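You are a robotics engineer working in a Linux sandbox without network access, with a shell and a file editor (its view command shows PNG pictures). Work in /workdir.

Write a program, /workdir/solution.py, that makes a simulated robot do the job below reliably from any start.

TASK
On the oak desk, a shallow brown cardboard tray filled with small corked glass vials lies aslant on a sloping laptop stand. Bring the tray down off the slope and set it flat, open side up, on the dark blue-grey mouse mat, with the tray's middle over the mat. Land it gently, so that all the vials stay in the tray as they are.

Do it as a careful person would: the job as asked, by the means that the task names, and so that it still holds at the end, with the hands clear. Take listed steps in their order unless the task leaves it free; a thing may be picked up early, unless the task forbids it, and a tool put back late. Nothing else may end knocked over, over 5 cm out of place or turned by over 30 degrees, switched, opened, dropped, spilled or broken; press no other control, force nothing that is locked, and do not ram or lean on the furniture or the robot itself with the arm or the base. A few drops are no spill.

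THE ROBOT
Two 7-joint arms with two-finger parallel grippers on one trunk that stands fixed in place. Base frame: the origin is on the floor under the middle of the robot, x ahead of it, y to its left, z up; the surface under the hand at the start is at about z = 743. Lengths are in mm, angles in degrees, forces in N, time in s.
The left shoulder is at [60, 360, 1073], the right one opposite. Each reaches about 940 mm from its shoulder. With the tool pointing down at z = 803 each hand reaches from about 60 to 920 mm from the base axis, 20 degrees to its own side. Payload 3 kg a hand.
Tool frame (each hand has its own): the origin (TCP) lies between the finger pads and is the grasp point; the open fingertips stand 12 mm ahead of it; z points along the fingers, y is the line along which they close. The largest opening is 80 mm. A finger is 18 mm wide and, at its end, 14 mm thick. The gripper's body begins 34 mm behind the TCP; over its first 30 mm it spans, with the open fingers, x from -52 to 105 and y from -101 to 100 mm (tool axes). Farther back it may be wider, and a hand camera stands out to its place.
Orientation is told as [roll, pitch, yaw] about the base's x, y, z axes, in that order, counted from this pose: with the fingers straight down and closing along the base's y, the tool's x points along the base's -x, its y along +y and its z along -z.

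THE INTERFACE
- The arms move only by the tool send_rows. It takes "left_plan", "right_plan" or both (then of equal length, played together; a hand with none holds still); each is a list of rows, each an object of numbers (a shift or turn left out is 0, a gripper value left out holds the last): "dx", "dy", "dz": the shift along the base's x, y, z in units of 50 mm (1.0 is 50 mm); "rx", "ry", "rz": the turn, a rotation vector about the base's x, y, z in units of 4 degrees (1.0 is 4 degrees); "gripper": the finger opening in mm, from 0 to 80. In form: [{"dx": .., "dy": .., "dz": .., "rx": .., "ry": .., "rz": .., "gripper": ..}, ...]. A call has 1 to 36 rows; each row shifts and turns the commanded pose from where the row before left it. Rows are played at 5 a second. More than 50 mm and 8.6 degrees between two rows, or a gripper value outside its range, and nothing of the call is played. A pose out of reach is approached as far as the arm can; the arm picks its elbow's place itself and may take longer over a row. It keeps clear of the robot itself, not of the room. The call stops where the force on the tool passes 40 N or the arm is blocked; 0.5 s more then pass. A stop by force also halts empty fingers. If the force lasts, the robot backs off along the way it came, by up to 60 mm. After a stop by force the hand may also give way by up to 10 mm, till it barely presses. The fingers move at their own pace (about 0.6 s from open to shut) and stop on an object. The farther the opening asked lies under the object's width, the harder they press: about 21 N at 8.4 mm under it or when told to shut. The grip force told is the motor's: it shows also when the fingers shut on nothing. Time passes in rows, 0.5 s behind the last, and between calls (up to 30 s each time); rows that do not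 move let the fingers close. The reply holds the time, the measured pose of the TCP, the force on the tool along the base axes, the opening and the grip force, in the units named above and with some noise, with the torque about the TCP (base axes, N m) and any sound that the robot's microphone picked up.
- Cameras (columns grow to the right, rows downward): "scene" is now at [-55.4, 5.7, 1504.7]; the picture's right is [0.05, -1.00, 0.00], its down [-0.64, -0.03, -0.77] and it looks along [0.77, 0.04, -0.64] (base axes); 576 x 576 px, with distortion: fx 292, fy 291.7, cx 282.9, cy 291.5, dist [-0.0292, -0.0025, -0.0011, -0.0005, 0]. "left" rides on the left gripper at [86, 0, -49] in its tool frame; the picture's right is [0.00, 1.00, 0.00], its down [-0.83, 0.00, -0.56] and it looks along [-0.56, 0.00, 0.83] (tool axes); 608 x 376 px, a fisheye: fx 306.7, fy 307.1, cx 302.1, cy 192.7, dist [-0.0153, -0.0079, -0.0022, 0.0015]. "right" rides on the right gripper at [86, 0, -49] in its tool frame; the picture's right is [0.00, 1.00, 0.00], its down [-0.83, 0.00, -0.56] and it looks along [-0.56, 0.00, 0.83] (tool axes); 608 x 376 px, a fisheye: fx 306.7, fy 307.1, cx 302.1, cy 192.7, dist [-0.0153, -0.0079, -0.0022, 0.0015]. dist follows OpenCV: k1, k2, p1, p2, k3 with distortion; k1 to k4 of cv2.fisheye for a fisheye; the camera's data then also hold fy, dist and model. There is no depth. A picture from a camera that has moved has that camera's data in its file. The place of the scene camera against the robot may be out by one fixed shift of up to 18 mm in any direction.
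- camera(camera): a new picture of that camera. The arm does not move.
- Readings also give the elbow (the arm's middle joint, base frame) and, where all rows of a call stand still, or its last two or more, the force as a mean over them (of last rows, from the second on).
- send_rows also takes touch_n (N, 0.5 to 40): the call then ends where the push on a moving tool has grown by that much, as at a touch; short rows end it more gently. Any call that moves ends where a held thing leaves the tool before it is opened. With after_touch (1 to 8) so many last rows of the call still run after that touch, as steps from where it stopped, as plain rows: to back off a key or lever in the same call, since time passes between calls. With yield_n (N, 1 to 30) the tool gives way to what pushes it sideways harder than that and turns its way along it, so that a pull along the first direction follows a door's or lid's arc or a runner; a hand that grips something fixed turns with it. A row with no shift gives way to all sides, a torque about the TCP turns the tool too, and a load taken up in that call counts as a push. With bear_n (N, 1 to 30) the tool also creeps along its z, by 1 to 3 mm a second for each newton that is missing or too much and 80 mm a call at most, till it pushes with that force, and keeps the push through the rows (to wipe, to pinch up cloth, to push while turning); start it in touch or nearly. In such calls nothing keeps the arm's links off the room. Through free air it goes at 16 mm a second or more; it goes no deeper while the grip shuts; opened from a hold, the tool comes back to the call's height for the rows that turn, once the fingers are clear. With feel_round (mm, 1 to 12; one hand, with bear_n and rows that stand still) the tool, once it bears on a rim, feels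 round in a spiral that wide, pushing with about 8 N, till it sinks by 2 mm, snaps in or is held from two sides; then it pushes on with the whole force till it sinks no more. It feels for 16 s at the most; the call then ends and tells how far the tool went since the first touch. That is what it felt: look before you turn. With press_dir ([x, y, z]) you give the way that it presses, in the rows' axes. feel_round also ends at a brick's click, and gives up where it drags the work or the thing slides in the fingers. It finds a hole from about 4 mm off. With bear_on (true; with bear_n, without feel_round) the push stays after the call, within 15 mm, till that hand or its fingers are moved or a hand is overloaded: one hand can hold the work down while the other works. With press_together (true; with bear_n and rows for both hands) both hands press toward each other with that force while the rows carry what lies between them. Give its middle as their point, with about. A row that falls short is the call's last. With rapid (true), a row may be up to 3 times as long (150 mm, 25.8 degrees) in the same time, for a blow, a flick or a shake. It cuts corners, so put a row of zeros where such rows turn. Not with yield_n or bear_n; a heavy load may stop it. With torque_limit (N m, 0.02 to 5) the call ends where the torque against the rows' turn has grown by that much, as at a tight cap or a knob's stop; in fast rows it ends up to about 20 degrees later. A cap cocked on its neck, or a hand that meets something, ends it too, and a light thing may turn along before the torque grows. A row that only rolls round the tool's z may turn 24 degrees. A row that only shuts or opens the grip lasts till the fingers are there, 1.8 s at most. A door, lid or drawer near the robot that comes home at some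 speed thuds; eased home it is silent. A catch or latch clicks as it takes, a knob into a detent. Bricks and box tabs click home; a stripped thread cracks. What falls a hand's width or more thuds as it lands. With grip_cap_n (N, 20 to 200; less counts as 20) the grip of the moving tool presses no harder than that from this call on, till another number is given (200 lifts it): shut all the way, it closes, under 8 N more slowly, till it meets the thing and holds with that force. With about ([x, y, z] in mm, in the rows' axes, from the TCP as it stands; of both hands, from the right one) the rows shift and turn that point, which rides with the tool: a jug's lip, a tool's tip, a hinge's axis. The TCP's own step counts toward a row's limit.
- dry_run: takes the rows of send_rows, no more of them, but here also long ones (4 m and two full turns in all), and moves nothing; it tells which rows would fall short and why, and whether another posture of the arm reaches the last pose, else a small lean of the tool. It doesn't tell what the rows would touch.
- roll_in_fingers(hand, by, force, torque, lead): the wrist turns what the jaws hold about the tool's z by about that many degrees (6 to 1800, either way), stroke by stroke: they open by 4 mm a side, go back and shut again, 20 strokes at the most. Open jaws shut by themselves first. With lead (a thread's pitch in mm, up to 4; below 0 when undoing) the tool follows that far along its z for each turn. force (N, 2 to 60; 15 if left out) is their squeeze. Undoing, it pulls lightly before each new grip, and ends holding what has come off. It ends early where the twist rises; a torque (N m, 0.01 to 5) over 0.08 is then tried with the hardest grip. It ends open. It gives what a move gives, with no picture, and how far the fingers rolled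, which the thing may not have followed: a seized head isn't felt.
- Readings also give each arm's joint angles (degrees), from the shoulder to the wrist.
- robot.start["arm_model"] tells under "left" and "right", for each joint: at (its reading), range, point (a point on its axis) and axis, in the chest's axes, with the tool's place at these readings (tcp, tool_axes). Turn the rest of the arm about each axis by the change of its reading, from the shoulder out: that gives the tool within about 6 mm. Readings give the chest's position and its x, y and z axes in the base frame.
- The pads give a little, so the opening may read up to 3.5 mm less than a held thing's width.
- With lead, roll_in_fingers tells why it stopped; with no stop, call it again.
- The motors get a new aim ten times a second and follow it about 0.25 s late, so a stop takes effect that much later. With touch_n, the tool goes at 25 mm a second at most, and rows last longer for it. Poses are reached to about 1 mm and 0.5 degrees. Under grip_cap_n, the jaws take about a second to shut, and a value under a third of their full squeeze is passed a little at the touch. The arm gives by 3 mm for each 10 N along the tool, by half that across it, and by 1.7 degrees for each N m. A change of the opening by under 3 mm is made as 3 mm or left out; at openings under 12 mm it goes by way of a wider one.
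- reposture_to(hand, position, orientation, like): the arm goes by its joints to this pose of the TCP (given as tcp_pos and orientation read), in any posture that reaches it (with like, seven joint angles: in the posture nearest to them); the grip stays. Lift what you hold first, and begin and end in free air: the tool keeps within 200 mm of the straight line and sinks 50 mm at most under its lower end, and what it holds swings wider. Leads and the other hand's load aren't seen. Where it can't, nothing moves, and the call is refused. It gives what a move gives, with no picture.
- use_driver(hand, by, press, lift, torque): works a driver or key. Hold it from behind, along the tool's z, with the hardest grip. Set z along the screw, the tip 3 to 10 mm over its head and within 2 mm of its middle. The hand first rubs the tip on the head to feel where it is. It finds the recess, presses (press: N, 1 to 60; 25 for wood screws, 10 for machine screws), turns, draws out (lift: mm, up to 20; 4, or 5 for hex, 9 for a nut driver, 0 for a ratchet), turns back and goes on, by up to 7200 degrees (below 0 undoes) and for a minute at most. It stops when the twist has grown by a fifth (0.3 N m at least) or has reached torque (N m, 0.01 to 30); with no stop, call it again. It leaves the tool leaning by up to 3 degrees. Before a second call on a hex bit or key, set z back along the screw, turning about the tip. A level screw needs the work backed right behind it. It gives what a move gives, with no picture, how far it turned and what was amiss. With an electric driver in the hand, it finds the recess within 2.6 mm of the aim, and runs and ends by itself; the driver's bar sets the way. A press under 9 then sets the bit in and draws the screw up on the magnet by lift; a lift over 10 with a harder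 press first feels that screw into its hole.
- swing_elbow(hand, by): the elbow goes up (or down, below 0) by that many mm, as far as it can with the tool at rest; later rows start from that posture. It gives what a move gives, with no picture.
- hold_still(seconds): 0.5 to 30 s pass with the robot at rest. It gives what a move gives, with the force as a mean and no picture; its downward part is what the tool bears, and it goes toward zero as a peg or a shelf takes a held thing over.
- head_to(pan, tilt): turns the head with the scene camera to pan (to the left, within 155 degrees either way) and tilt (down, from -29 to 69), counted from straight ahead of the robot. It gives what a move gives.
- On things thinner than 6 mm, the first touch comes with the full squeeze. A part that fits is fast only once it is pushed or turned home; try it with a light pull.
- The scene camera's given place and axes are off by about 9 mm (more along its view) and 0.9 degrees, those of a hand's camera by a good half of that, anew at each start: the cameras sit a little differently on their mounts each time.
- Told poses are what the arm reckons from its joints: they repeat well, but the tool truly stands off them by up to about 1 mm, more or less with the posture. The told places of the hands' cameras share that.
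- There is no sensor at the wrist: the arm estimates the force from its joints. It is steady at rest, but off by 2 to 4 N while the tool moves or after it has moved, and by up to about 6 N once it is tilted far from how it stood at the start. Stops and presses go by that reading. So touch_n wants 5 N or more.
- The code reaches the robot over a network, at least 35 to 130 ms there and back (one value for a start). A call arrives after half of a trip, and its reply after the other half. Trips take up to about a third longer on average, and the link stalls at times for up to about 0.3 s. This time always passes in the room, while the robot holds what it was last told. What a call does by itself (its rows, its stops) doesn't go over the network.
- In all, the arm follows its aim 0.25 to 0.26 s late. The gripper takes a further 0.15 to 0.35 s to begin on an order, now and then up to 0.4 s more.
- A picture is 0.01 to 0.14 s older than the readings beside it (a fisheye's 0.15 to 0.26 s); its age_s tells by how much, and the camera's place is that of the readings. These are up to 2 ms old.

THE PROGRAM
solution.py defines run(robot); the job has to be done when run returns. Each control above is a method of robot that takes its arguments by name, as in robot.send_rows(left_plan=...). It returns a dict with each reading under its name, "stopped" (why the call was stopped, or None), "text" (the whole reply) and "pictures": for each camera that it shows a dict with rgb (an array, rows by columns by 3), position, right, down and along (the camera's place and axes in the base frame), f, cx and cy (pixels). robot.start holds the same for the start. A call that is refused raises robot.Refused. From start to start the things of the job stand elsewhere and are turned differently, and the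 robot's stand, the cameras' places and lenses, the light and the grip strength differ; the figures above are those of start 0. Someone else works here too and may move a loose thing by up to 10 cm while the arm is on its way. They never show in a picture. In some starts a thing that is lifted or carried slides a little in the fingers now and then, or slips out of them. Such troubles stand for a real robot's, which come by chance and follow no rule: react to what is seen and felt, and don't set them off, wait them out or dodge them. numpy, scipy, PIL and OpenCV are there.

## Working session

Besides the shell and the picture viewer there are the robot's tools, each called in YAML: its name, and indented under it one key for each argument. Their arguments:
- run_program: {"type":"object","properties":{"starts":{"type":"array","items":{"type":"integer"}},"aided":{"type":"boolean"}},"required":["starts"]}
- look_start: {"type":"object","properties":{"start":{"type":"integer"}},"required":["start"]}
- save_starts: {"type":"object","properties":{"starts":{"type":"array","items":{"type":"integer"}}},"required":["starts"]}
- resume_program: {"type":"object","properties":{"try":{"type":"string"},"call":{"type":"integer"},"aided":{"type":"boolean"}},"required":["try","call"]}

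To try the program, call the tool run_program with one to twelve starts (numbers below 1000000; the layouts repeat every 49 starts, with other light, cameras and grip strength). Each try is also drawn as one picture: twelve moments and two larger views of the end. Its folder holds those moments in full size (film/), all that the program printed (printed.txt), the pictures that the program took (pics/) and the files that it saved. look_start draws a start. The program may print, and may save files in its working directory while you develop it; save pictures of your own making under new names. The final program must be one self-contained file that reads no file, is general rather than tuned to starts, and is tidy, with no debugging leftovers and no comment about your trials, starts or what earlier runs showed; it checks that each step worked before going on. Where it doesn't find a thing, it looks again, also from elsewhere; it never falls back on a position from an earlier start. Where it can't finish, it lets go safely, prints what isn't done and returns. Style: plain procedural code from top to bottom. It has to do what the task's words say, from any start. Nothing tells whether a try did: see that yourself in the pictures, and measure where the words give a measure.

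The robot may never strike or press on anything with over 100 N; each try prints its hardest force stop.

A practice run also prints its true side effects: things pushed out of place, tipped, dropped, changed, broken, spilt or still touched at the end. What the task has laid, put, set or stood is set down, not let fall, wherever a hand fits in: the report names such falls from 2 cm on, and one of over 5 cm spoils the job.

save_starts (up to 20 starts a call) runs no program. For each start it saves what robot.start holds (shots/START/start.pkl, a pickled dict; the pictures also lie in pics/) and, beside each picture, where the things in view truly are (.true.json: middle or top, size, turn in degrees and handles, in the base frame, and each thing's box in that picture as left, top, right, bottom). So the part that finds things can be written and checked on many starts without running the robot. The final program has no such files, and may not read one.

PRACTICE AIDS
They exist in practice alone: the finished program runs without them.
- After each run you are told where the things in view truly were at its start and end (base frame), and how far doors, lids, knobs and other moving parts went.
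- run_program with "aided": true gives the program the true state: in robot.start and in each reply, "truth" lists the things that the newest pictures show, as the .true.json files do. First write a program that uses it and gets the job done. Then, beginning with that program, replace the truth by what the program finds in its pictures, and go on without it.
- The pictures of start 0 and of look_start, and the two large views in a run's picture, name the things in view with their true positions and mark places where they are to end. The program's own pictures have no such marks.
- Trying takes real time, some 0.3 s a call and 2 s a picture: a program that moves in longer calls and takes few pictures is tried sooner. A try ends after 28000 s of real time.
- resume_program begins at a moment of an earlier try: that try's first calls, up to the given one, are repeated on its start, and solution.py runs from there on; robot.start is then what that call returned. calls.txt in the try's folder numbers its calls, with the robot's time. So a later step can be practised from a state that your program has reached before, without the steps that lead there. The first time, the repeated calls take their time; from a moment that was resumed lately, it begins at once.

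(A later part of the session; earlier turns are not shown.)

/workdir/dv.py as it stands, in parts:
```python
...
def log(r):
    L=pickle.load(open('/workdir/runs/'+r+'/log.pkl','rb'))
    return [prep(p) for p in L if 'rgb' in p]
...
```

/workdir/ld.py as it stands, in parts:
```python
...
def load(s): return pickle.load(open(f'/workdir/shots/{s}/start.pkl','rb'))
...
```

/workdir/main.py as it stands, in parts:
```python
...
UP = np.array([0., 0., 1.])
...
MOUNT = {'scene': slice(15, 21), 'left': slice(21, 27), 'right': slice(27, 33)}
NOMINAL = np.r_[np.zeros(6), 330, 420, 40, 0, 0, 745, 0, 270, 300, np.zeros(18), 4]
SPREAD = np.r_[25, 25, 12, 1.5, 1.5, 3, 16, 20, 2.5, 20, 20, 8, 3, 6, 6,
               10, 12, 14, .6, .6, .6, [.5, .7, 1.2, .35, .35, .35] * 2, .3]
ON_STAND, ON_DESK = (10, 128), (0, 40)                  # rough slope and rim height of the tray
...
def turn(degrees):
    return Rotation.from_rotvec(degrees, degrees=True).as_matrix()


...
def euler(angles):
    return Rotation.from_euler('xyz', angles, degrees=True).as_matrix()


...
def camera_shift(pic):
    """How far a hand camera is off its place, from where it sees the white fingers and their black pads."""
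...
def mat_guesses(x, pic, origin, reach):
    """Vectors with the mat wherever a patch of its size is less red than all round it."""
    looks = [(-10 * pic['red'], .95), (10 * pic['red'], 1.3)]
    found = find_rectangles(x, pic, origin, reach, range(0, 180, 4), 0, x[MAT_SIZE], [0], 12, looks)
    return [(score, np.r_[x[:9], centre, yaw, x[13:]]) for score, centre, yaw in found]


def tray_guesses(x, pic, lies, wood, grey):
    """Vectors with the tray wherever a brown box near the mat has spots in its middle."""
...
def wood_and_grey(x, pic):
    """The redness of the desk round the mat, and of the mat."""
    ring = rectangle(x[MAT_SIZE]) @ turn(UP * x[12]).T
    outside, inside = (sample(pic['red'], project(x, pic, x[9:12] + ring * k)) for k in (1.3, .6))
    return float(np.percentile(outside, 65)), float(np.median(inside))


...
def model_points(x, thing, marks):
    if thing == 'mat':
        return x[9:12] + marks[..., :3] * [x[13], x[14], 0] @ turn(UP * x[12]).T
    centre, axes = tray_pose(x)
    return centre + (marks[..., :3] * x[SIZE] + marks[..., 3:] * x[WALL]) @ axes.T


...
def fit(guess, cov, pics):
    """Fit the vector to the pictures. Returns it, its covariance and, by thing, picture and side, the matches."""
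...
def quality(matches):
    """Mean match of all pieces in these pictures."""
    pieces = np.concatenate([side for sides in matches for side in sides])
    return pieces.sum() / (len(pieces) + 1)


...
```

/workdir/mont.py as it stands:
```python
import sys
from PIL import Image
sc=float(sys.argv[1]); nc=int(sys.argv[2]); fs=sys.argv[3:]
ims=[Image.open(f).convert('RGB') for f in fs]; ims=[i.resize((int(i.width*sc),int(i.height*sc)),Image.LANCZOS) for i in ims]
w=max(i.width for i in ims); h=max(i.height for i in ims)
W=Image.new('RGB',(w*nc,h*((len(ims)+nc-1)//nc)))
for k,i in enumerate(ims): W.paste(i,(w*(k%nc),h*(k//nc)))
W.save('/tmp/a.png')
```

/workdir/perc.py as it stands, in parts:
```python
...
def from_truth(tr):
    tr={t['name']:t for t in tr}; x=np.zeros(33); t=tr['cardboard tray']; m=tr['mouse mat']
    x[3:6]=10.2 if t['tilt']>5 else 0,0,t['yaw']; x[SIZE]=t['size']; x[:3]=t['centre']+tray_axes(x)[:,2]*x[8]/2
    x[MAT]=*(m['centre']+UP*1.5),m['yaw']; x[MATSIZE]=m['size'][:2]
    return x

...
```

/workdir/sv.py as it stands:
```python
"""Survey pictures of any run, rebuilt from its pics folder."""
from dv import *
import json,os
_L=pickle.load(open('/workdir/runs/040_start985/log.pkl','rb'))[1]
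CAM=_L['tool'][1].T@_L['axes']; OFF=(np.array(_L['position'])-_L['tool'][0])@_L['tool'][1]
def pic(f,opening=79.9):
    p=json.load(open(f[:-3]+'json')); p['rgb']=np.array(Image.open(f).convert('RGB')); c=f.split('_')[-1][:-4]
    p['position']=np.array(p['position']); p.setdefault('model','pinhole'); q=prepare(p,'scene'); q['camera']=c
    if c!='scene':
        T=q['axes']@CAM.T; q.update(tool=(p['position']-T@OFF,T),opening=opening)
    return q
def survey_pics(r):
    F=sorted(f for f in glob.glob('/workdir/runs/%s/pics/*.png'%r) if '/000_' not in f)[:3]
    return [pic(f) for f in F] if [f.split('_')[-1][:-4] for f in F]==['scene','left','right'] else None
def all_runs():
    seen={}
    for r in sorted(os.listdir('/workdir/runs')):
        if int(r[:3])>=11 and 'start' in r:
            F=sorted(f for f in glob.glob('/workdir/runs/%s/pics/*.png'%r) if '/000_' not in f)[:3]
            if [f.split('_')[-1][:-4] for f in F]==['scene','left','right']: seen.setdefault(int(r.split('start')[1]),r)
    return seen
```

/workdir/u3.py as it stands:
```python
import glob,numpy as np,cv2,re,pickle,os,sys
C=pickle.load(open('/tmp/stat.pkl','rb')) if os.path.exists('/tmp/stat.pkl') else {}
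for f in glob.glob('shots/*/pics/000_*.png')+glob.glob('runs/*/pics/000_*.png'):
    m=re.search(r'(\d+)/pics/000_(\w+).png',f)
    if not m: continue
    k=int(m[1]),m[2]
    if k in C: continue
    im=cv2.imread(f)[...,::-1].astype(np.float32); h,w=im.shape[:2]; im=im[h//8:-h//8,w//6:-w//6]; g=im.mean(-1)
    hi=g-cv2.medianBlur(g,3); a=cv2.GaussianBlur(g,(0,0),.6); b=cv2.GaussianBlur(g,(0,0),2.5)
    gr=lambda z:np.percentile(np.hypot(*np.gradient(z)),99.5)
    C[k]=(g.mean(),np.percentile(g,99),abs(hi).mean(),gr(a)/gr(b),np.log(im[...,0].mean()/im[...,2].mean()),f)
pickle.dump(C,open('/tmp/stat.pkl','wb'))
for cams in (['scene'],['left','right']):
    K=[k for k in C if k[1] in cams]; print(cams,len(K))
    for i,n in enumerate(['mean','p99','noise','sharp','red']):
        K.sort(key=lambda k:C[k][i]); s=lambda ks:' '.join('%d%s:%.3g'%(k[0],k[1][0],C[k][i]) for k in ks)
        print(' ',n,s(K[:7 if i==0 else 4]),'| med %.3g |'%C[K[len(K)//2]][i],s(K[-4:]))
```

save_starts:
  starts: [2040,2041,2042,2043,2044,2045,2046,2047,2048,2049,2050,2051,2052,2053,2054,2055,2056,2057,2058,2059]

```text
shots/2040: start.pkl, pics/000_scene.true.json, pics/000_right.true.json, pics/000_left.true.json
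shots/2041: start.pkl, pics/000_scene.true.json, pics/000_right.true.json, pics/000_left.true.json
shots/2042: start.pkl, pics/000_scene.true.json, pics/000_right.true.json, pics/000_left.true.json
shots/2043: start.pkl, pics/000_scene.true.json, pics/000_right.true.json, pics/000_left.true.json
shots/2044: start.pkl, pics/000_scene.true.json, pics/000_right.true.json, pics/000_left.true.json
shots/2045: start.pkl, pics/000_scene.true.json, pics/000_right.true.json, pics/000_left.true.json
shots/2046: start.pkl, pics/000_scene.true.json, pics/000_right.true.json, pics/000_left.true.json
shots/2047: start.pkl, pics/000_scene.true.json, pics/000_right.true.json, pics/000_left.true.json
shots/2048: start.pkl, pics/000_scene.true.json, pics/000_right.true.json, pics/000_left.true.json
shots/2049: start.pkl, pics/000_scene.true.json, pics/000_right.true.json, pics/000_left.true.json
shots/2050: start.pkl, pics/000_scene.true.json, pics/000_right.true.json, pics/000_left.true.json
shots/2051: start.pkl, pics/000_scene.true.json, pics/000_right.true.json, pics/000_left.true.json
shots/2052: start.pkl, pics/000_scene.true.json, pics/000_right.true.json, pics/000_left.true.json
shots/2053: start.pkl, pics/000_scene.true.json, pics/000_right.true.json, pics/000_left.true.json
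shots/2054: start.pkl, pics/000_scene.true.json, pics/000_right.true.json, pics/000_left.true.json
shots/2055: start.pkl, pics/000_scene.true.json, pics/000_right.true.json, pics/000_left.true.json
shots/2056: start.pkl, pics/000_scene.true.json, pics/000_right.true.json, pics/000_left.true.json
shots/2057: start.pkl, pics/000_scene.true.json, pics/000_right.true.json, pics/000_left.true.json
shots/2058: start.pkl, pics/000_scene.true.json, pics/000_right.true.json, pics/000_left.true.json
shots/2059: start.pkl, pics/000_scene.true.json, pics/000_right.true.json, pics/000_left.true.json
```

save_starts:
  starts: [2060,2061,2062,2063,2064,2065,2066,2067,2068,2069,2070,2071,2072,2073,2074,2075,2076,2077,2078,2079]

```text
shots/2060: start.pkl, pics/000_scene.true.json, pics/000_right.true.json, pics/000_left.true.json
shots/2061: start.pkl, pics/000_scene.true.json, pics/000_right.true.json, pics/000_left.true.json
shots/2062: start.pkl, pics/000_scene.true.json, pics/000_right.true.json, pics/000_left.true.json
shots/2063: start.pkl, pics/000_scene.true.json, pics/000_right.true.json, pics/000_left.true.json
shots/2064: start.pkl, pics/000_scene.true.json, pics/000_right.true.json, pics/000_left.true.json
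shots/2065: start.pkl, pics/000_scene.true.json, pics/000_right.true.json, pics/000_left.true.json
shots/2066: start.pkl, pics/000_scene.true.json, pics/000_right.true.json, pics/000_left.true.json
shots/2067: start.pkl, pics/000_scene.true.json, pics/000_right.true.json, pics/000_left.true.json
shots/2068: start.pkl, pics/000_scene.true.json, pics/000_right.true.json, pics/000_left.true.json
shots/2069: start.pkl, pics/000_scene.true.json, pics/000_right.true.json, pics/000_left.true.json
shots/2070: start.pkl, pics/000_scene.true.json, pics/000_right.true.json, pics/000_left.true.json
shots/2071: start.pkl, pics/000_scene.true.json, pics/000_right.true.json, pics/000_left.true.json
shots/2072: start.pkl, pics/000_scene.true.json, pics/000_right.true.json, pics/000_left.true.json
shots/2073: start.pkl, pics/000_scene.true.json, pics/000_right.true.json, pics/000_left.true.json
shots/2074: start.pkl, pics/000_scene.true.json, pics/000_right.true.json, pics/000_left.true.json
shots/2075: start.pkl, pics/000_scene.true.json, pics/000_right.true.json, pics/000_left.true.json
shots/2076: start.pkl, pics/000_scene.true.json, pics/000_right.true.json, pics/000_left.true.json
shots/2077: start.pkl, pics/000_scene.true.json, pics/000_right.true.json, pics/000_left.true.json
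shots/2078: start.pkl, pics/000_scene.true.json, pics/000_right.true.json, pics/000_left.true.json
shots/2079: start.pkl, pics/000_scene.true.json, pics/000_right.true.json, pics/000_left.true.json
```

save_starts:
  starts: [2080,2081,2082,2083,2084,2085,2086,2087,2088,2089,2090,2091,2092,2093,2094,2095,2096,2097,2098,2099]

```text
shots/2080: start.pkl, pics/000_scene.true.json, pics/000_right.true.json, pics/000_left.true.json
shots/2081: start.pkl, pics/000_scene.true.json, pics/000_right.true.json, pics/000_left.true.json
shots/2082: start.pkl, pics/000_scene.true.json, pics/000_right.true.json, pics/000_left.true.json
shots/2083: start.pkl, pics/000_scene.true.json, pics/000_right.true.json, pics/000_left.true.json
shots/2084: start.pkl, pics/000_scene.true.json, pics/000_right.true.json, pics/000_left.true.json
shots/2085: start.pkl, pics/000_scene.true.json, pics/000_right.true.json, pics/000_left.true.json
shots/2086: start.pkl, pics/000_scene.true.json, pics/000_right.true.json, pics/000_left.true.json
shots/2087: start.pkl, pics/000_scene.true.json, pics/000_right.true.json, pics/000_left.true.json
shots/2088: start.pkl, pics/000_scene.true.json, pics/000_right.true.json, pics/000_left.true.json
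shots/2089: start.pkl, pics/000_scene.true.json, pics/000_right.true.json, pics/000_left.true.json
shots/2090: start.pkl, pics/000_scene.true.json, pics/000_right.true.json, pics/000_left.true.json
shots/2091: start.pkl, pics/000_scene.true.json, pics/000_right.true.json, pics/000_left.true.json
shots/2092: start.pkl, pics/000_scene.true.json, pics/000_right.true.json, pics/000_left.true.json
shots/2093: start.pkl, pics/000_scene.true.json, pics/000_right.true.json, pics/000_left.true.json
shots/2094: start.pkl, pics/000_scene.true.json, pics/000_right.true.json, pics/000_left.true.json
shots/2095: start.pkl, pics/000_scene.true.json, pics/000_right.true.json, pics/000_left.true.json
shots/2096: start.pkl, pics/000_scene.true.json, pics/000_right.true.json, pics/000_left.true.json
shots/2097: start.pkl, pics/000_scene.true.json, pics/000_right.true.json, pics/000_left.true.json
shots/2098: start.pkl, pics/000_scene.true.json, pics/000_right.true.json, pics/000_left.true.json
shots/2099: start.pkl, pics/000_scene.true.json, pics/000_right.true.json, pics/000_left.true.json
```

```bash
cd /workdir; python u3.py
```

```text
['scene'] 235
  mean 985s:9.63 50s:62 38s:62.6 533s:64.3 2055s:65.1 17s:65.7 0s:66.7 | med 84.8 | 2095s:111 243s:115 531s:116 2034s:159
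  p99 985s:44.3 50s:191 240s:192 538s:197 | med 248 | 2095s:255 243s:255 531s:255 2034s:255
  noise 985s:0.424 499s:0.599 494s:0.63 2049s:0.663 | med 1.23 | 35s:1.92 2023s:1.92 3s:2 2073s:2.07
  sharp 533s:2.01 2018s:2.12 19s:2.14 494s:2.19 | med 2.54 | 249942s:2.83 3s:2.83 2007s:2.83 59s:2.9
  red 18s:0.0809 11s:0.115 2064s:0.133 2073s:0.148 | med 0.342 | 991s:0.547 19s:0.572 28s:0.597 533s:0.631
['left', 'right'] 470
  mean 23l:35.4 990l:51.2 531l:52.1 2070r:52.8 536l:55.7 2073l:55.9 2022r:56.5 | med 76.3 | 1000l:110 2021l:112 2080l:113 6l:116
  p99 23l:69.7 531l:91.3 2019l:93 538r:100 | med 153 | 508r:235 2027r:236 254r:243 498r:251
  noise 2008r:0.323 2089r:0.331 234r:0.353 23r:0.354 | med 0.812 | 2005l:1.8 243l:1.8 33l:1.94 6l:2.44
  sharp 225r:1.55 546r:1.6 41r:1.63 224r:1.66 | med 2.12 | 2092l:2.98 17l:2.99 2008l:3.08 538l:3.26
  red 2091l:-0.0139 2052r:0.27 235r:0.299 2053r:0.308 | med 0.645 | 990l:1.13 30r:1.13 10l:1.19 2019l:1.21
```

```bash
cd /workdir; python mont.py 0.9 3 shots/2034/pics/000_scene.png shots/2034/pics/000_left.png shots/2034/pics/000_right.png shots/2091/pics/000_left.png shots/23/pics/000_left.png shots/2019/pics/000_left.png
```

```text
(no output)
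```

View /tmp/a.png

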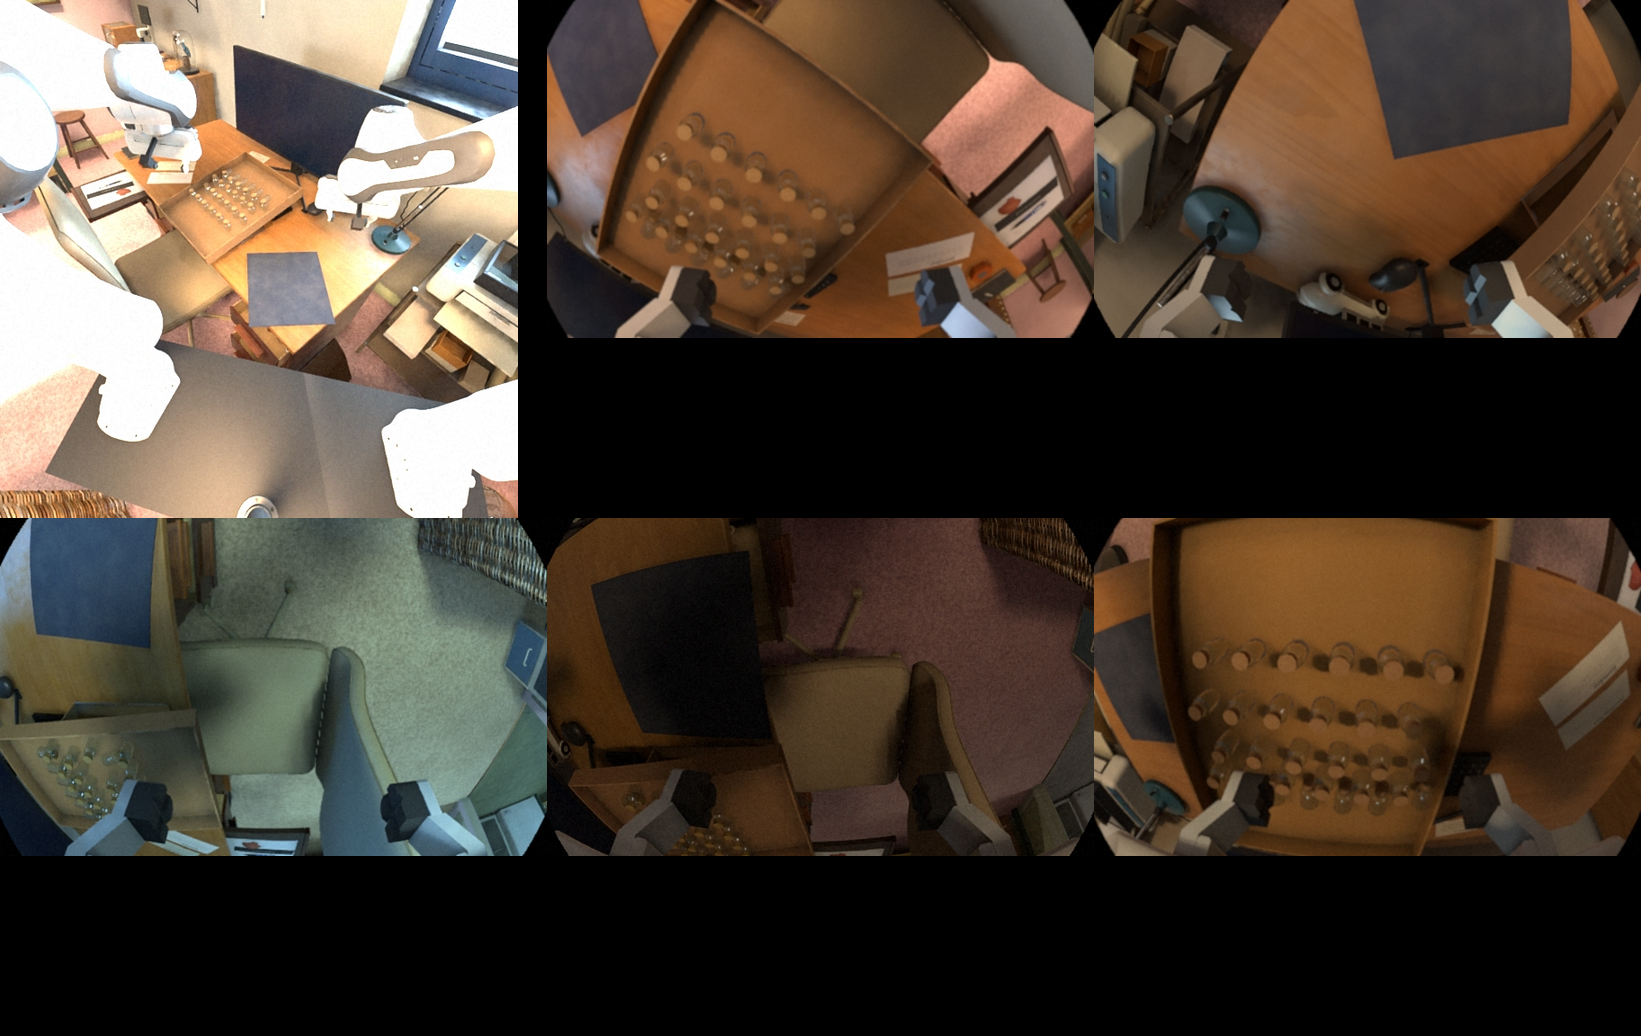

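```bash
cd /workdir && cat > u4.py <<'E'
from sv import *
a=np.array(Image.open('runs/039_start985/film/00_0s.png').convert('RGB').resize((576,576))).astype(np.float32)
b=np.array(Image.open('runs/039_start985/pics/000_scene.png').convert('RGB')).astype(np.float32)
for c in range(3): print(np.percentile(a[...,c],[5,20,35,50,65,80,90,97]),np.percentile(b[...,c],[5,20,35,50,65,80,90,97]))
p=np.array(Image.open('runs/039_start985/pics/003_scene.png')).astype(np.float32)
S=[q['rgb'].astype(np.float32) for q in log('040_start985') if q['camera']=='scene']
print(len(S)); d=(S[4]-S[7])[150:400,100:450]; print('temporal',d.std((0,1))/2**.5, 'same call other try',(p-S[0]).std())
print('tray',p[190:200,210:220].mean((0,1)),p[240:250,150:160].mean((0,1)),'wood',p[250:258,240:250].mean((0,1)),'mat',p[280:300,270:300].mean((0,1)),p[280:300,270:300].std((0,1)))
print(p[280:286,270:282,0])
E
python u4.py
cat > u5.py <<'E'
from sv import *
from multiprocessing import Pool
def one(a):
    s,r=a; P=survey_pics(r); sc=P[0]; t=time.time()
    score,x=mat_guesses(NOMINAL,sc,np.array([600,0,745.]),550)[0]
    G=tray_guesses(x,sc,[ON_STAND],*wood_and_grey(x,sc)); t1=time.time()
    if s==985: G.append(from_truth(log('040_start985')[0]['truth']))
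    for p in P[1:]:
        sh=camera_shift(p)
        for g in G: g[MOUNT[p['camera']]]=np.r_[sh,0,0,0]
    t2=time.time(); F=[fit(g,np.diag(SPREAD**2),P) for g in G]
    best=max(F,key=lambda f:quality(f[2]['tray']))
    return s,dict(run=r,x=best[0],m=best[2],G=G,F=F,score=score,t=(t1-t,(time.time()-t2)/len(G)))
if __name__=='__main__':
    with Pool(2) as Q: R=dict(Q.map(one,list(all_runs().items())))
    pickle.dump(R,open('ref.pkl','wb'))
    print(np.mean([v['t'] for v in R.values()],0))
    q=sorted((round(quality(v['m']['tray']),2),s) for s,v in R.items()); print(q[:8],q[-1])
    q=sorted((round(min(quality([p]) for p in v['m']['tray'][1:]),2),s) for s,v in R.items()); print(q[:8],q[-1])
    e=sorted((int(np.linalg.norm((v['G'][0]-v['x'])[:2])),s) for s,v in R.items()); print(e[-8:])
E
python u5.py 2>&1 | sed 's/np.float64//g;s/np.float32//g'
```

```text
[  0.   0.   0.  59.  93. 128. 175. 251.] [ 1.  3.  6. 11. 15. 22. 32. 43.]
[  0.   0.   0.  51.  78. 108. 164. 248.] [ 1.  3.  5.  8. 12. 20. 37. 45.]
[  0.   0.   0.  38.  64.  84. 154. 240.] [ 0.  2.  3.  5.  8. 18. 35. 43.]
13
temporal [1.3 1.2 1.1] same call other try 0.25242937
tray [12.3  7.2  2.7] [4.3 3.1 1.2] wood [14.4  6.1  2.1] mat [5.5 5.7 6.4] [1. 1. 1.]
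[[5. 5. 5. 5. 5. 6. 6. 6. 4. 4. 4. 4.]
 [4. 4. 5. 5. 5. 5. 4. 4. 4. 4. 5. 6.]
 [3. 4. 6. 5. 5. 6. 4. 5. 5. 4. 4. 4.]
 [5. 5. 5. 5. 5. 4. 4. 4. 6. 5. 5. 4.]
 [5. 5. 6. 6. 5. 3. 4. 5. 6. 5. 5. 4.]
 [5. 6. 8. 6. 5. 4. 5. 4. 6. 5. 5. 4.]]
[2.7 0.9]
[((0.62), 224), ((0.64), 218), ((0.64), 501), ((0.64), 985), ((0.64), 583460), ((0.65), 546), ((0.66), 217), ((0.66), 531926)] ((0.78), 509)
[((0.48), 501), ((0.53), 218), ((0.53), 224), ((0.56), 546), ((0.57), 249942), ((0.57), 583460), ((0.58), 226), ((0.58), 494)] ((0.76), 500)
[(44, 238), (50, 1001), (50, 249942), (52, 473638), (54, 493), (57, 241), (118, 985), (505, 990)]
```

```bash
cd /workdir && cat > u6.py <<'E'
from sv import *
from multiprocessing import Pool
R=pickle.load(open('ref.pkl','rb'))
def one(s):
    v=R[s]; P=survey_pics(v['run']); x=v['x']; rng=np.random.default_rng(s); F=list(v['F']); D=[None]*len(F)
    for dx,dy,dw in ((0,140,0),(0,-140,0),(110,0,0),(-110,0,0),(0,80,0),(0,-80,0),(60,60,0),(0,0,90)):
        g=v['G'][0].copy(); g[:3]=x[:3]+turn(UP*x[5])@[dx,dy,0]+rng.normal(size=3)*[10,10,4]; g[5]=x[5]+dw+rng.normal()*2
        F.append(fit(g,np.diag(SPREAD**2),P)); D.append((dx,dy,dw))
    return s,[(d,f[0],f[2]) for d,f in zip(D,F)]
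if __name__=='__main__':
    with Pool(2) as Q: pickle.dump(dict(Q.map(one,list(R))),open('wrong.pkl','wb'))
E
python u6.py; cat > u7.py <<'E'
from sv import *
R=pickle.load(open('ref.pkl','rb')); W=pickle.load(open('wrong.pkl','rb'))
def corners(x): return model_points(x,'tray',np.array([[a,b,0,0,0,0] for a in (-.5,.5) for b in (-.5,.5)]))
def err(a,b): return np.linalg.norm(corners(a)-corners(b),axis=1).max()
def stats(m):
    t=m['tray']; side=lambda T:[quality([[p[k] for p in T]]) for k in range(4)]
    return quality(t),min(quality([p]) for p in t[1:]),quality(t[1:]),min(side(t)),min(side(t[1:]))
if __name__=='__main__':
  good=[(stats(v['m']),s) for s,v in R.items()]
  bad=[(stats(m),s,int(err(x,R[s]['x']))) for s in W for d,x,m in W[s] if err(x,R[s]['x'])>40 and abs(x[5]-R[s]['x'][5])<45]
  rot=[(stats(m),s,int(err(x,R[s]['x']))) for s in W for d,x,m in W[s] if abs(x[5]-R[s]['x'][5])>45]
  print(len(good),len(bad),len(rot))
  for i,n in enumerate(['all','minhand','hands','minside','minside hands']):
    print(n,'GOOD',' '.join('%.2f(%d)'%(g[0][i],g[1]) for g in sorted(good,key=lambda g:g[0][i])[:6]))
    for B in (bad,rot): print('   BAD',' '.join('%.2f(%d,%d)'%(g[0][i],g[1],g[2]) for g in sorted(B,key=lambda g:-g[0][i])[:7]))
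  for d in sorted({d for d,_,_ in W[985] if d}): print(d,np.mean([err(x,R[s]['x'])<25 for s in W for e,x,m in W[s] if e==d]).round(2),end='; ')
E
python u7.py
```

```text
79 315 137
all GOOD 0.62(224) 0.64(501) 0.64(218) 0.64(985) 0.64(583460) 0.65(546)
   BAD 0.65(226,40) 0.65(222,52) 0.65(509,106) 0.65(496,78) 0.65(509,50) 0.64(988,62) 0.64(231,78)
   BAD 0.74(491,403) 0.74(254,425) 0.73(988,397) 0.72(222,394) 0.71(981,400) 0.69(980149,426) 0.67(233,402)
minhand GOOD 0.48(501) 0.53(218) 0.53(224) 0.56(546) 0.57(249942) 0.57(583460)
   BAD 0.61(533,73) 0.60(496,78) 0.59(533,79) 0.59(498,103) 0.59(533,112) 0.58(988,62) 0.58(490,77)
   BAD 0.70(254,425) 0.69(491,403) 0.67(988,397) 0.66(233,402) 0.65(988,399) 0.62(222,394) 0.62(980149,426)
hands GOOD 0.58(224) 0.61(546) 0.62(218) 0.62(583460) 0.62(501) 0.63(844709)
   BAD 0.64(496,78) 0.63(533,73) 0.62(231,78) 0.62(988,62) 0.62(498,103) 0.62(533,79) 0.62(509,106)
   BAD 0.72(491,403) 0.71(254,425) 0.70(988,397) 0.68(222,394) 0.67(233,402) 0.67(981,400) 0.66(988,399)
minside GOOD 0.47(583460) 0.50(218) 0.51(531926) 0.51(217) 0.52(224) 0.52(985)
   BAD 0.55(231,78) 0.55(498,103) 0.54(509,106) 0.51(240,71) 0.51(1002,50) 0.50(226,40) 0.50(980,103)
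   BAD 0.68(222,394) 0.67(491,403) 0.66(254,425) 0.63(988,397) 0.62(981,400) 0.61(233,402) 0.60(980149,426)
minside hands GOOD 0.00(990) 0.44(218) 0.45(583460) 0.46(531926) 0.46(220) 0.47(273)
   BAD 0.51(231,78) 0.48(240,71) 0.48(498,103) 0.47(526,84) 0.47(226,40) 0.46(509,106) 0.45(224,103)
   BAD 0.65(491,403) 0.64(222,394) 0.60(988,397) 0.60(254,425) 0.58(233,402) 0.56(988,399) 0.53(980149,426)
(-110, 0, 0) 0.44; (0, -140, 0) 0.01; (0, -80, 0) 0.85; (0, 0, 90) 0.0; (0, 80, 0) 0.28; (0, 140, 0) 0.0; (60, 60, 0) 0.61; (110, 0, 0) 0.9; 
```

```bash
cd /workdir && ls runs/040_start985/film; sed -n 18,60p runs/040_start985/calls.txt | tr '\n' ';'; python - <<'E'
from PIL import Image
import glob
F=sorted(glob.glob('runs/040_start985/film/*.png'))[1:7]
o=Image.new('RGB',(1500,900))
for i,f in enumerate(F):
    im=Image.open(f); w,h=im.size; o.paste(im.crop((int(w*.2),int(h*.15),int(w*.62),int(h*.72))).resize((500,450),Image.LANCZOS),(500*(i%3),450*(i//3)))
o.save('/tmp/a.png')
E
python - <<'E'
from dv import *
L=log('040_start985'); x0=from_truth(L[0]['truth'])
for p in L[:14]:
    t=[t for t in p['truth'] if t['name']=='cardboard tray']
    if t: print(p['t'],p['camera'],(t[0]['centre']-x0[:3])@turn(UP*x0[5]),t[0]['tilt'],t[0]['yaw'],t[0]['size'])
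E
```

```text
00_0s.png
01_26s.png
02_51s.png
03_82s.png
04_106s.png
05_129s.png
06_166s.png
07_206s.png
08_257s.png
09_308s.png
10_358s.png
11_406s.png
18 43.0 s send_rows;19 50.7 s send_rows;20 57.3 s send_rows;21 57.4 s camera;22 60.4 s send_rows;23 60.5 s camera;24 61.6 s send_rows;25 63.0 s send_rows;26 65.2 s send_rows;27 66.7 s send_rows;28 66.8 s camera;29 69.0 s send_rows;30 69.1 s camera;31 70.2 s send_rows;32 71.6 s send_rows;33 73.8 s send_rows;34 75.3 s send_rows;35 75.4 s camera;36 77.6 s send_rows;37 77.7 s camera;38 78.8 s send_rows;39 80.2 s send_rows;40 82.4 s send_rows;41 83.7 s send_rows;42 91.5 s send_rows;43 94.0 s send_rows;44 96.0 s send_rows;45 98.1 s send_rows;46 104.7 s send_rows;47 105.8 s head_to;48 105.9 s camera;49 111.2 s send_rows;50 111.3 s camera;51 113.7 s send_rows;52 119.8 s send_rows;53 119.9 s camera;54 125.9 s send_rows;55 129.4 s head_to;56 129.4 s camera;57 135.4 s send_rows;58 135.5 s camera;59 138.3 s send_rows;60 144.5 s send_rows;4.8 scene [ -0.    3.5 -19.7] 10 -134.0 [310.0, 453.0, 40.0]
11.5 left [ -0.    3.5 -19.7] 10 -134.0 [310.0, 453.0, 40.0]
21.0 right [ -0.    3.5 -19.7] 10 -134.0 [310.0, 453.0, 40.0]
32.2 left [ -0.    3.5 -19.7] 10 -134.0 [310.0, 453.0, 40.0]
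34.5 left [ -0.    3.5 -19.7] 10 -134.0 [310.0, 453.0, 40.0]
57.3 right [241.8  -0.7 -13.7] 10 -135.0 [310.0, 453.0, 40.0]
60.4 right [241.1  -1.4 -13.7] 10 -135.0 [310.0, 453.0, 40.0]
66.7 right [241.1  -1.4 -14.7] 10 -134.0 [310.0, 453.0, 40.0]
69.0 right [241.8  -0.7 -13.7] 10 -134.0 [310.0, 453.0, 40.0]
75.3 right [241.1  -1.4 -14.7] 10 -134.0 [310.0, 453.0, 40.0]
77.6 right [241.8  -0.7 -14.7] 10 -134.0 [310.0, 453.0, 40.0]
105.8 scene [ 261.6 -242.9 -631.7] 95 -133.0 [310.0, 453.0, 40.0]
111.2 left [ 261.6 -242.9 -631.7] 95 -133.0 [310.0, 453.0, 40.0]
119.8 right [ 261.6 -242.9 -631.7] 95 -133.0 [310.0, 453.0, 40.0]
```

View /tmp/a.png

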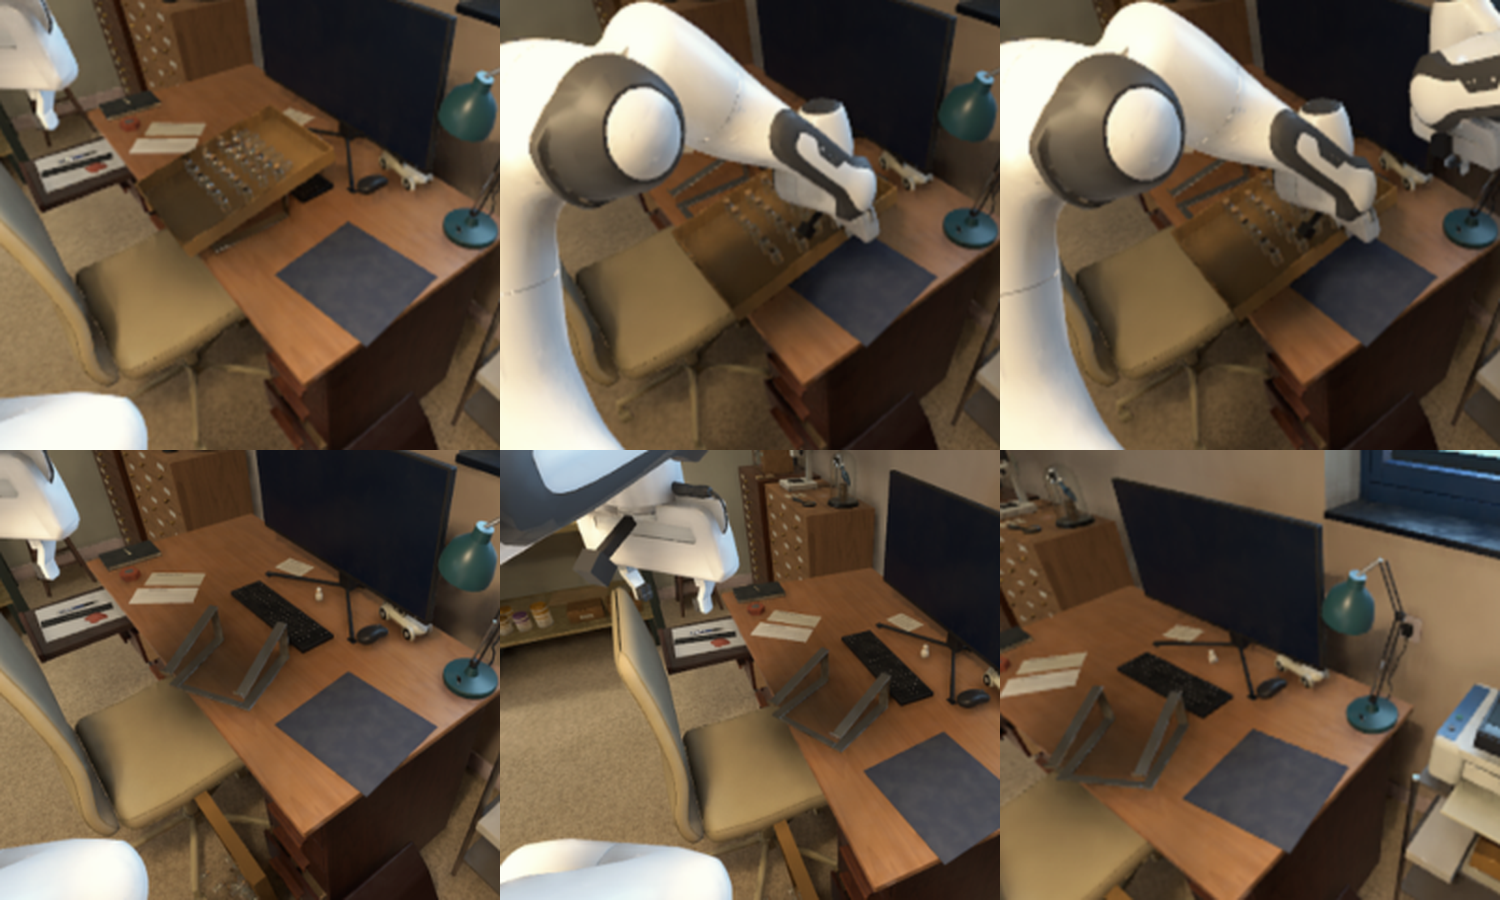

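```bash
cd /workdir && cat > solution.py <<'E'
import numpy as np
def run(robot):
    a=np.radians(-134); D=np.array([[np.cos(a),-np.sin(a),0],[np.sin(a),np.cos(a),0],[0,0,1]]); O=np.array([874.,408,864])
    def say(q,tag):
        o=''
        for t in q.get('truth') or []:
            if 'tray' in t['name'] or 'stand' in t['name']: o+=' | %s %s t%s y%s'%(t['name'][-5:],np.round((np.array(t['centre'])-O)@D).astype(int),t['tilt'],t['yaw'])
        print(tag,np.round((np.array(q['left_tcp_pos'])-O)@D).astype(int),'F',np.round(np.array(q['left_ft_force'])@D).astype(int),o)
    q=robot.start; say(q,'s')
    home=np.array(HOME)
    step=(home-np.array(q['left_tcp_pos']))/12/3/50
    for i in range(12):
        q=robot.send_rows(left_plan=[dict(dx=step[0],dy=step[1],dz=step[2])]*3+[{},{}]); say(q,i)
    q=robot.send_rows(left_plan=[{'gripper':14},{},{}]); say(q,'open')
E
python - <<'E'
from dv import *
L=log('040_start985'); p=L[4]; x=L[5]['x']; print(p['tool'][0],p['tool'][0]+45*p['tool'][1][:,2])
T=euler([10.2,-1.8,x[5]]); sh=T[:,0]*240+T[:,2]*4; h=np.array([643.7,81.6,896.5])-sh; print(h)
open('solution.py','a').write('HOME=%s\n'%[float(v) for v in h.round(1)])
E
```

```text
[815.  258.3 919.4] [819.4 252.2 875. ]
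[813.9 250.4 885. ]
```

resume_program:
  try: "040_start985"
  call: 41
  aided: true

```text
start 985: the program ran to its end; ended at 105 s after 13 calls; force stops 0; side effects: laptop stand was pushed out of place; vial tray is still touched; vial tray doesn't lie flat; picture: runs/046_start985/film.png
truly, at the start (base frame, mm): cardboard tray middle [874.0, 408.0, 864.0], turned -134.0 degrees; mouse mat middle [645.0, 55.0, 755.0], turned -37.0 degrees; corked vial middle [752.0, 402.0, 857.0], turned -135.0 degrees; corked vial middle [783.0, 348.0, 868.0], turned -134.0 degrees; corked vial middle [782.0, 432.0, 857.0], turned -133.0 degrees; corked vial middle [813.0, 378.0, 868.0], turned -134.0 degrees; corked vial middle [813.0, 461.0, 857.0], turned -135.0 degrees
truly, at the end (base frame, mm): cardboard tray middle [872.0, 406.0, 859.0], turned -136.0 degrees; mouse mat middle [645.0, 55.0, 755.0], turned -37.0 degrees; corked vial middle [847.0, 283.0, 894.0], turned -131.0 degrees; corked vial middle [884.0, 277.0, 884.0], turned -145.0 degrees; corked vial middle [830.0, 325.0, 884.0], turned -137.0 degrees; corked vial middle [876.0, 317.0, 887.0], turned -126.0 degrees; corked vial middle [780.0, 351.0, 876.0], turned -137.0 degrees; corked vial middle [861.0, 353.0, 878.0], turned -136.0 degrees; corked vial middle [915.0, 305.0, 878.0], turned -144.0 degrees; corked vial middle [811.0, 379.0, 871.0], turned -137.0 degrees; corked vial middle [907.0, 346.0, 881.0], turned -126.0 degrees; corked vial middle [891.0, 382.0, 872.0], turned -136.0 degrees; corked vial middle [946.0, 335.0, 872.0], turned -145.0 degrees; corked vial middle [840.0, 409.0, 865.0], turned -136.0 degrees; corked vial middle [749.0, 404.0, 863.0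], turned -138.0 degrees; corked vial middle [938.0, 376.0, 875.0], turned -123.0 degrees
truly, parts that move: desk lamp shade turns from -10 (shut) to 45 (open) degrees: -0 at the start, -0 to -0 on the way, -0 at the end; desk lamp upper arm turns from -30 (shut) to 40 (open) degrees: -0 at the start, -0 to -0 on the way, -0 at the end; desk lamp lower arm turns from -30 (shut) to 20 (open) degrees: -0 at the start, -0 to -0 on the way, -0 at the end
s [395  62  27] F [-1 -2 -2]  |  tray [242  -4   3] t10 y-134.0
0 [375  62  26] F [-2 -3 -3]  |  tray [221  -5   2] t10 y-134.0
1 [355  62  25] F [ 0 -3 -1]  |  tray [201  -4   2] t10 y-134.0
2 [335  63  24] F [-1  0 -1]  |  tray [181  -3   1] t10 y-134.0
3 [315  64  24] F [-1 -1  0]  |  tray [161  -3   1] t10 y-134.0
4 [296  64  24] F [ 0 -2 -1]  |  tray [141  -2   1] t10 y-134.0
5 [276  64  23] F [ 0 -2  0]  |  tray [122  -2   0] t10 y-134.0
6 [256  64  23] F [ 0 -2  2]  |  tray [103  -2   0] t10 y-134.0
7 [235  65  23] F [ 2 -1  1]  |  tray [82 -1  0] t10 y-134.0
8 [216  65  23] F [ 0 -2  5]  |  tray [63 -2 -1] t10 y-134.0
9 [198  66  23] F [ 4 -1  6]  |  tray [44 -1 -1] t10 y-134.0
10 [178  67  23] F [ 4 -2  6]  |  tray [24  1 -1] t10 y-134.0
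11 [157  67  23] F [3 0 6]  |  tray [ 3  1 -1] t10 y-135.0
open [157  66  24] F [-1 -2  3]  |  tray [ 3  0 -5] t13 y-136.0
```

```bash
cd /workdir; sed -n 12,26p runs/040_start987/calls.txt | tr '\n' ';'; echo; awk '$2>90 && $2<105' runs/040_start987/calls.txt | tr '\n' ';'; echo;  awk '$2>144 && $2<161' runs/040_start987/calls.txt | tr '\n' ';'; cat > solution.py <<'E'
def run(robot):
    def say(q,tag): print(tag,q['t'],q['right_opening'],q['right_grasp_force'],end='; ')
    say(robot.start,'s'); print(robot.start['text'][-300:])
    for i in range(3): say(robot.hold_still(seconds=.5),'w')
    for i in range(2): say(robot.send_rows(right_plan=[{'gripper':0}],grip_cap_n=50),'50')
    say(robot.send_rows(right_plan=[{'gripper':0}],grip_cap_n=200),'200')
    say(robot.hold_still(seconds=.5),'w')
E
```

```text
12 35.5 s send_rows;13 35.5 s camera;14 38.8 s send_rows;15 39.9 s send_rows;16 41.6 s send_rows;17 47.1 s send_rows;18 47.9 s send_rows;19 49.0 s send_rows;20 51.0 s send_rows;21 52.9 s send_rows;22 57.9 s send_rows;23 58.9 s head_to;24 58.9 s camera;25 67.0 s send_rows;26 67.0 s camera;
33 90.6 s send_rows;34 90.6 s camera;35 93.9 s send_rows;36 94.8 s send_rows;37 96.2 s send_rows;38 101.7 s send_rows;39 102.5 s send_rows;40 103.6 s send_rows;
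54 144.7 s send_rows;55 144.7 s camera;56 147.8 s send_rows;57 149.0 s send_rows;58 150.5 s send_rows;59 151.8 s send_rows;60 157.3 s send_rows;61 158.2 s send_rows;62 159.0 s send_rows;
```

resume_program:
  try: "040_start987"
  call: 18

```text
start 987: the program ran to its end; ended at 54 s after 7 calls; force stops 0; side effects: vial was pushed out of place; vial tray is still touched; vial tray doesn't lie flat; picture: runs/047_start987/film.png
truly, at the start (base frame, mm): cardboard tray middle [942.0, -251.0, 856.0], turned -174.0 degrees; mouse mat middle [520.0, -303.0, 747.0], turned -11.0 degrees; desk lamp shade middle [568.0, -705.0, 1059.0], turned to -0.0 degrees (shut -10.0, open 45.0); desk lamp upper arm middle [473.0, -735.0, 1115.0], turned to -0.0 degrees (shut -30.0, open 40.0); desk lamp lower arm middle [475.0, -735.0, 930.0], turned to -0.0 degrees (shut -30.0, open 20.0); desk lamp switch middle [499.0, -676.0, 783.0], turned to -0.0 degrees (shut 0.0, open 50.0); wide monitor power button middle [685.0, -672.0, 861.0], slid to -0.0 (shut 0.0, open 3.0); corked vial middle [805.0, -305.0, 858.0], turned -141.0 degrees; corked vial middle [832.0, -186.0, 851.0], turned -176.0 degrees
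truly, at the end (base frame, mm): cardboard tray middle [942.0, -250.0, 856.0], turned -174.0 degrees; mouse mat middle [520.0, -303.0, 747.0], turned -11.0 degrees; corked vial middle [854.0, -353.0, 867.0], turned -179.0 degrees; corked vial middle [806.0, -304.0, 858.0], turned -141.0 degrees; corked vial middle [843.0, -290.0, 869.0], turned -174.0 degrees; corked vial middle [904.0, -348.0, 867.0], turned -179.0 degrees; corked vial middle [866.0, -286.0, 855.0], turned -162.0 degrees; corked vial middle [891.0, -284.0, 869.0], turned -174.0 degrees; corked vial middle [818.0, -242.0, 860.0], turned -174.0 degrees; corked vial middle [928.0, -313.0, 875.0], turned -157.0 degrees; corked vial middle [952.0, -343.0, 867.0], turned 179.0 degrees; corked vial middle [867.0, -237.0, 860.0], turned -174.0 degrees; corked vial middle [939.0, -279.0, 869.0], turned -174.0 degrees; corked vial middle [976.0, -307.0, 875.0], turned -159.0 degrees; corked vial middle [915.0, -232.0, 860.0], turned -174.0 degrees; corked vial middle [832.0, -186.0, 851.0], turned -176.0 degrees
truly, parts that move: desk lamp shade turns from -10 (shut) to 45 (open) degrees: -0 at the start, -0 to -0 on the way, -0 at the end; desk lamp upper arm turns from -30 (shut) to 40 (open) degrees: -0 at the start, -0 to -0 on the way, -0 at the end; desk lamp lower arm turns from -30 (shut) to 20 (open) degrees: -0 at the start, -0 to -0 on the way, -0 at the end; desk lamp switch turns from 0 (shut) to 50 (open) degrees: -0 at the start, -0 to -0 on the way, -0 at the end; wide monitor power button slides from 0 (shut) to 3 (open) mm: -0 at the start, -0 to -0 on the way, -0 at the end
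s 47.9 4.4 2.9; : 2.9
right_joint angles: [4.1, 41.8, -6.8, 84.4, -6.8, 53.2, -92.9]
right_elbow: [331.9, -350.3, 1254.0]
right joints allow a turn about the tool's z of: [240.0, -130.0]
chest position: [-0.1, 0.1, 1073.0]
chest axes: [[1.0, 0.0, 0.0], [0.0, 1.0, 0.0], [0.0, 0.0, 1.0]]
head pan, tilt: [-23.5, 52.0]
w 48.9 4.4 3.0; w 49.9 4.4 2.9; w 51.0 4.4 2.9; 50 51.7 4.4 3.1; 50 52.5 4.4 3.1; 200 53.2 4.4 2.9; w 54.3 4.4 3.2;
```

```bash
cd /workdir && cat > solution.py <<'E'
def run(robot):
    def g(o,f):
        q=robot.send_rows(right_plan=[{'gripper':o}],grip_cap_n=f); print('%s/%s t%.1f o%.1f F%.0f'%(o,f,q['t'],q['right_opening'],q['right_grasp_force']),end='; ')
    g(4,50); g(0,50); print()
    for i in range(3): g(8.5,20); g(4,20); g(0,20); g(0,50); print()
    for i in range(3): g(8.5,20); g(4,20); g(0,50); print()
    for i in range(3): g(8.5,20); g(4,20); g(0,200); print()
E
```

```text
(no output)
```

resume_program:
  try: "040_start987"
  call: 18

```text
start 987: the program ran to its end; ended at 99 s after 32 calls; force stops 0; side effects: vial was pushed out of place; vial tray is still touched; vial tray doesn't lie flat; picture: runs/048_start987/film.png
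truly, at the start (base frame, mm): cardboard tray middle [942.0, -251.0, 856.0], turned -174.0 degrees; mouse mat middle [520.0, -303.0, 747.0], turned -11.0 degrees; desk lamp shade middle [568.0, -705.0, 1059.0], turned to -0.0 degrees (shut -10.0, open 45.0); desk lamp upper arm middle [473.0, -735.0, 1115.0], turned to -0.0 degrees (shut -30.0, open 40.0); desk lamp lower arm middle [475.0, -735.0, 930.0], turned to -0.0 degrees (shut -30.0, open 20.0); desk lamp switch middle [499.0, -676.0, 783.0], turned to -0.0 degrees (shut 0.0, open 50.0); wide monitor power button middle [685.0, -672.0, 861.0], slid to -0.0 (shut 0.0, open 3.0); corked vial middle [805.0, -305.0, 858.0], turned -141.0 degrees; corked vial middle [832.0, -186.0, 851.0], turned -176.0 degrees
truly, at the end (base frame, mm): cardboard tray middle [942.0, -250.0, 856.0], turned -174.0 degrees; mouse mat middle [520.0, -303.0, 747.0], turned -11.0 degrees; corked vial middle [854.0, -353.0, 867.0], turned -179.0 degrees; corked vial middle [806.0, -304.0, 857.0], turned -141.0 degrees; corked vial middle [842.0, -289.0, 869.0], turned -174.0 degrees; corked vial middle [904.0, -348.0, 867.0], turned -179.0 degrees; corked vial middle [866.0, -285.0, 855.0], turned -162.0 degrees; corked vial middle [891.0, -284.0, 869.0], turned -174.0 degrees; corked vial middle [818.0, -242.0, 860.0], turned -174.0 degrees; corked vial middle [928.0, -312.0, 875.0], turned -156.0 degrees; corked vial middle [952.0, -342.0, 867.0], turned 179.0 degrees; corked vial middle [866.0, -236.0, 860.0], turned -174.0 degrees; corked vial middle [939.0, -279.0, 869.0], turned -174.0 degrees; corked vial middle [975.0, -307.0, 875.0], turned -159.0 degrees; corked vial middle [915.0, -231.0, 860.0], turned -174.0 degrees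; corked vial middle [832.0, -186.0, 850.0], turned -176.0 degrees
truly, parts that move: desk lamp shade turns from -10 (shut) to 45 (open) degrees: -0 at the start, -0 to -0 on the way, -0 at the end; desk lamp upper arm turns from -30 (shut) to 40 (open) degrees: -0 at the start, -0 to -0 on the way, -0 at the end; desk lamp lower arm turns from -30 (shut) to 20 (open) degrees: -0 at the start, -0 to -0 on the way, -0 at the end; desk lamp switch turns from 0 (shut) to 50 (open) degrees: -0 at the start, -0 to -0 on the way, -0 at the end; wide monitor power button slides from 0 (shut) to 3 (open) mm: -0 at the start, -0 to -0 on the way, -0 at the end
4/50 t48.6 o4.4 F3; 0/50 t54.1 o4.4 F3; 
8.5/20 t55.1 o8.8 F0; 4/20 t56.4 o4.4 F2; 0/20 t57.4 o4.1 F22; 0/50 t58.1 o4.1 F22; 
8.5/20 t59.3 o8.5 F0; 4/20 t60.8 o4.8 F0; 0/20 t62.0 o4.1 F21; 0/50 t62.7 o4.1 F22; 
8.5/20 t64.1 o8.5 F0; 4/20 t69.7 o4.4 F0; 0/20 t70.8 o4.1 F22; 0/50 t71.6 o4.1 F22; 
8.5/20 t73.0 o8.5 F0; 4/20 t74.6 o4.8 F0; 0/50 t75.7 o4.1 F22; 
8.5/20 t76.8 o8.5 F0; 4/20 t78.6 o4.8 F0; 0/50 t79.7 o4.1 F22; 
8.5/20 t80.9 o8.5 F0; 4/20 t86.4 o4.4 F0; 0/50 t87.6 o4.1 F22; 
8.5/20 t88.7 o8.5 F0; 4/20 t90.1 o4.8 F0; 0/200 t91.2 o4.1 F22; 
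8.5/20 t92.3 o8.5 F0; 4/20 t93.9 o4.8 F0; 0/200 t95.0 o4.1 F22; 
8.5/20 t96.2 o8.5 F0; 4/20 t97.9 o4.8 F0; 0/200 t99.1 o4.1 F22;
```

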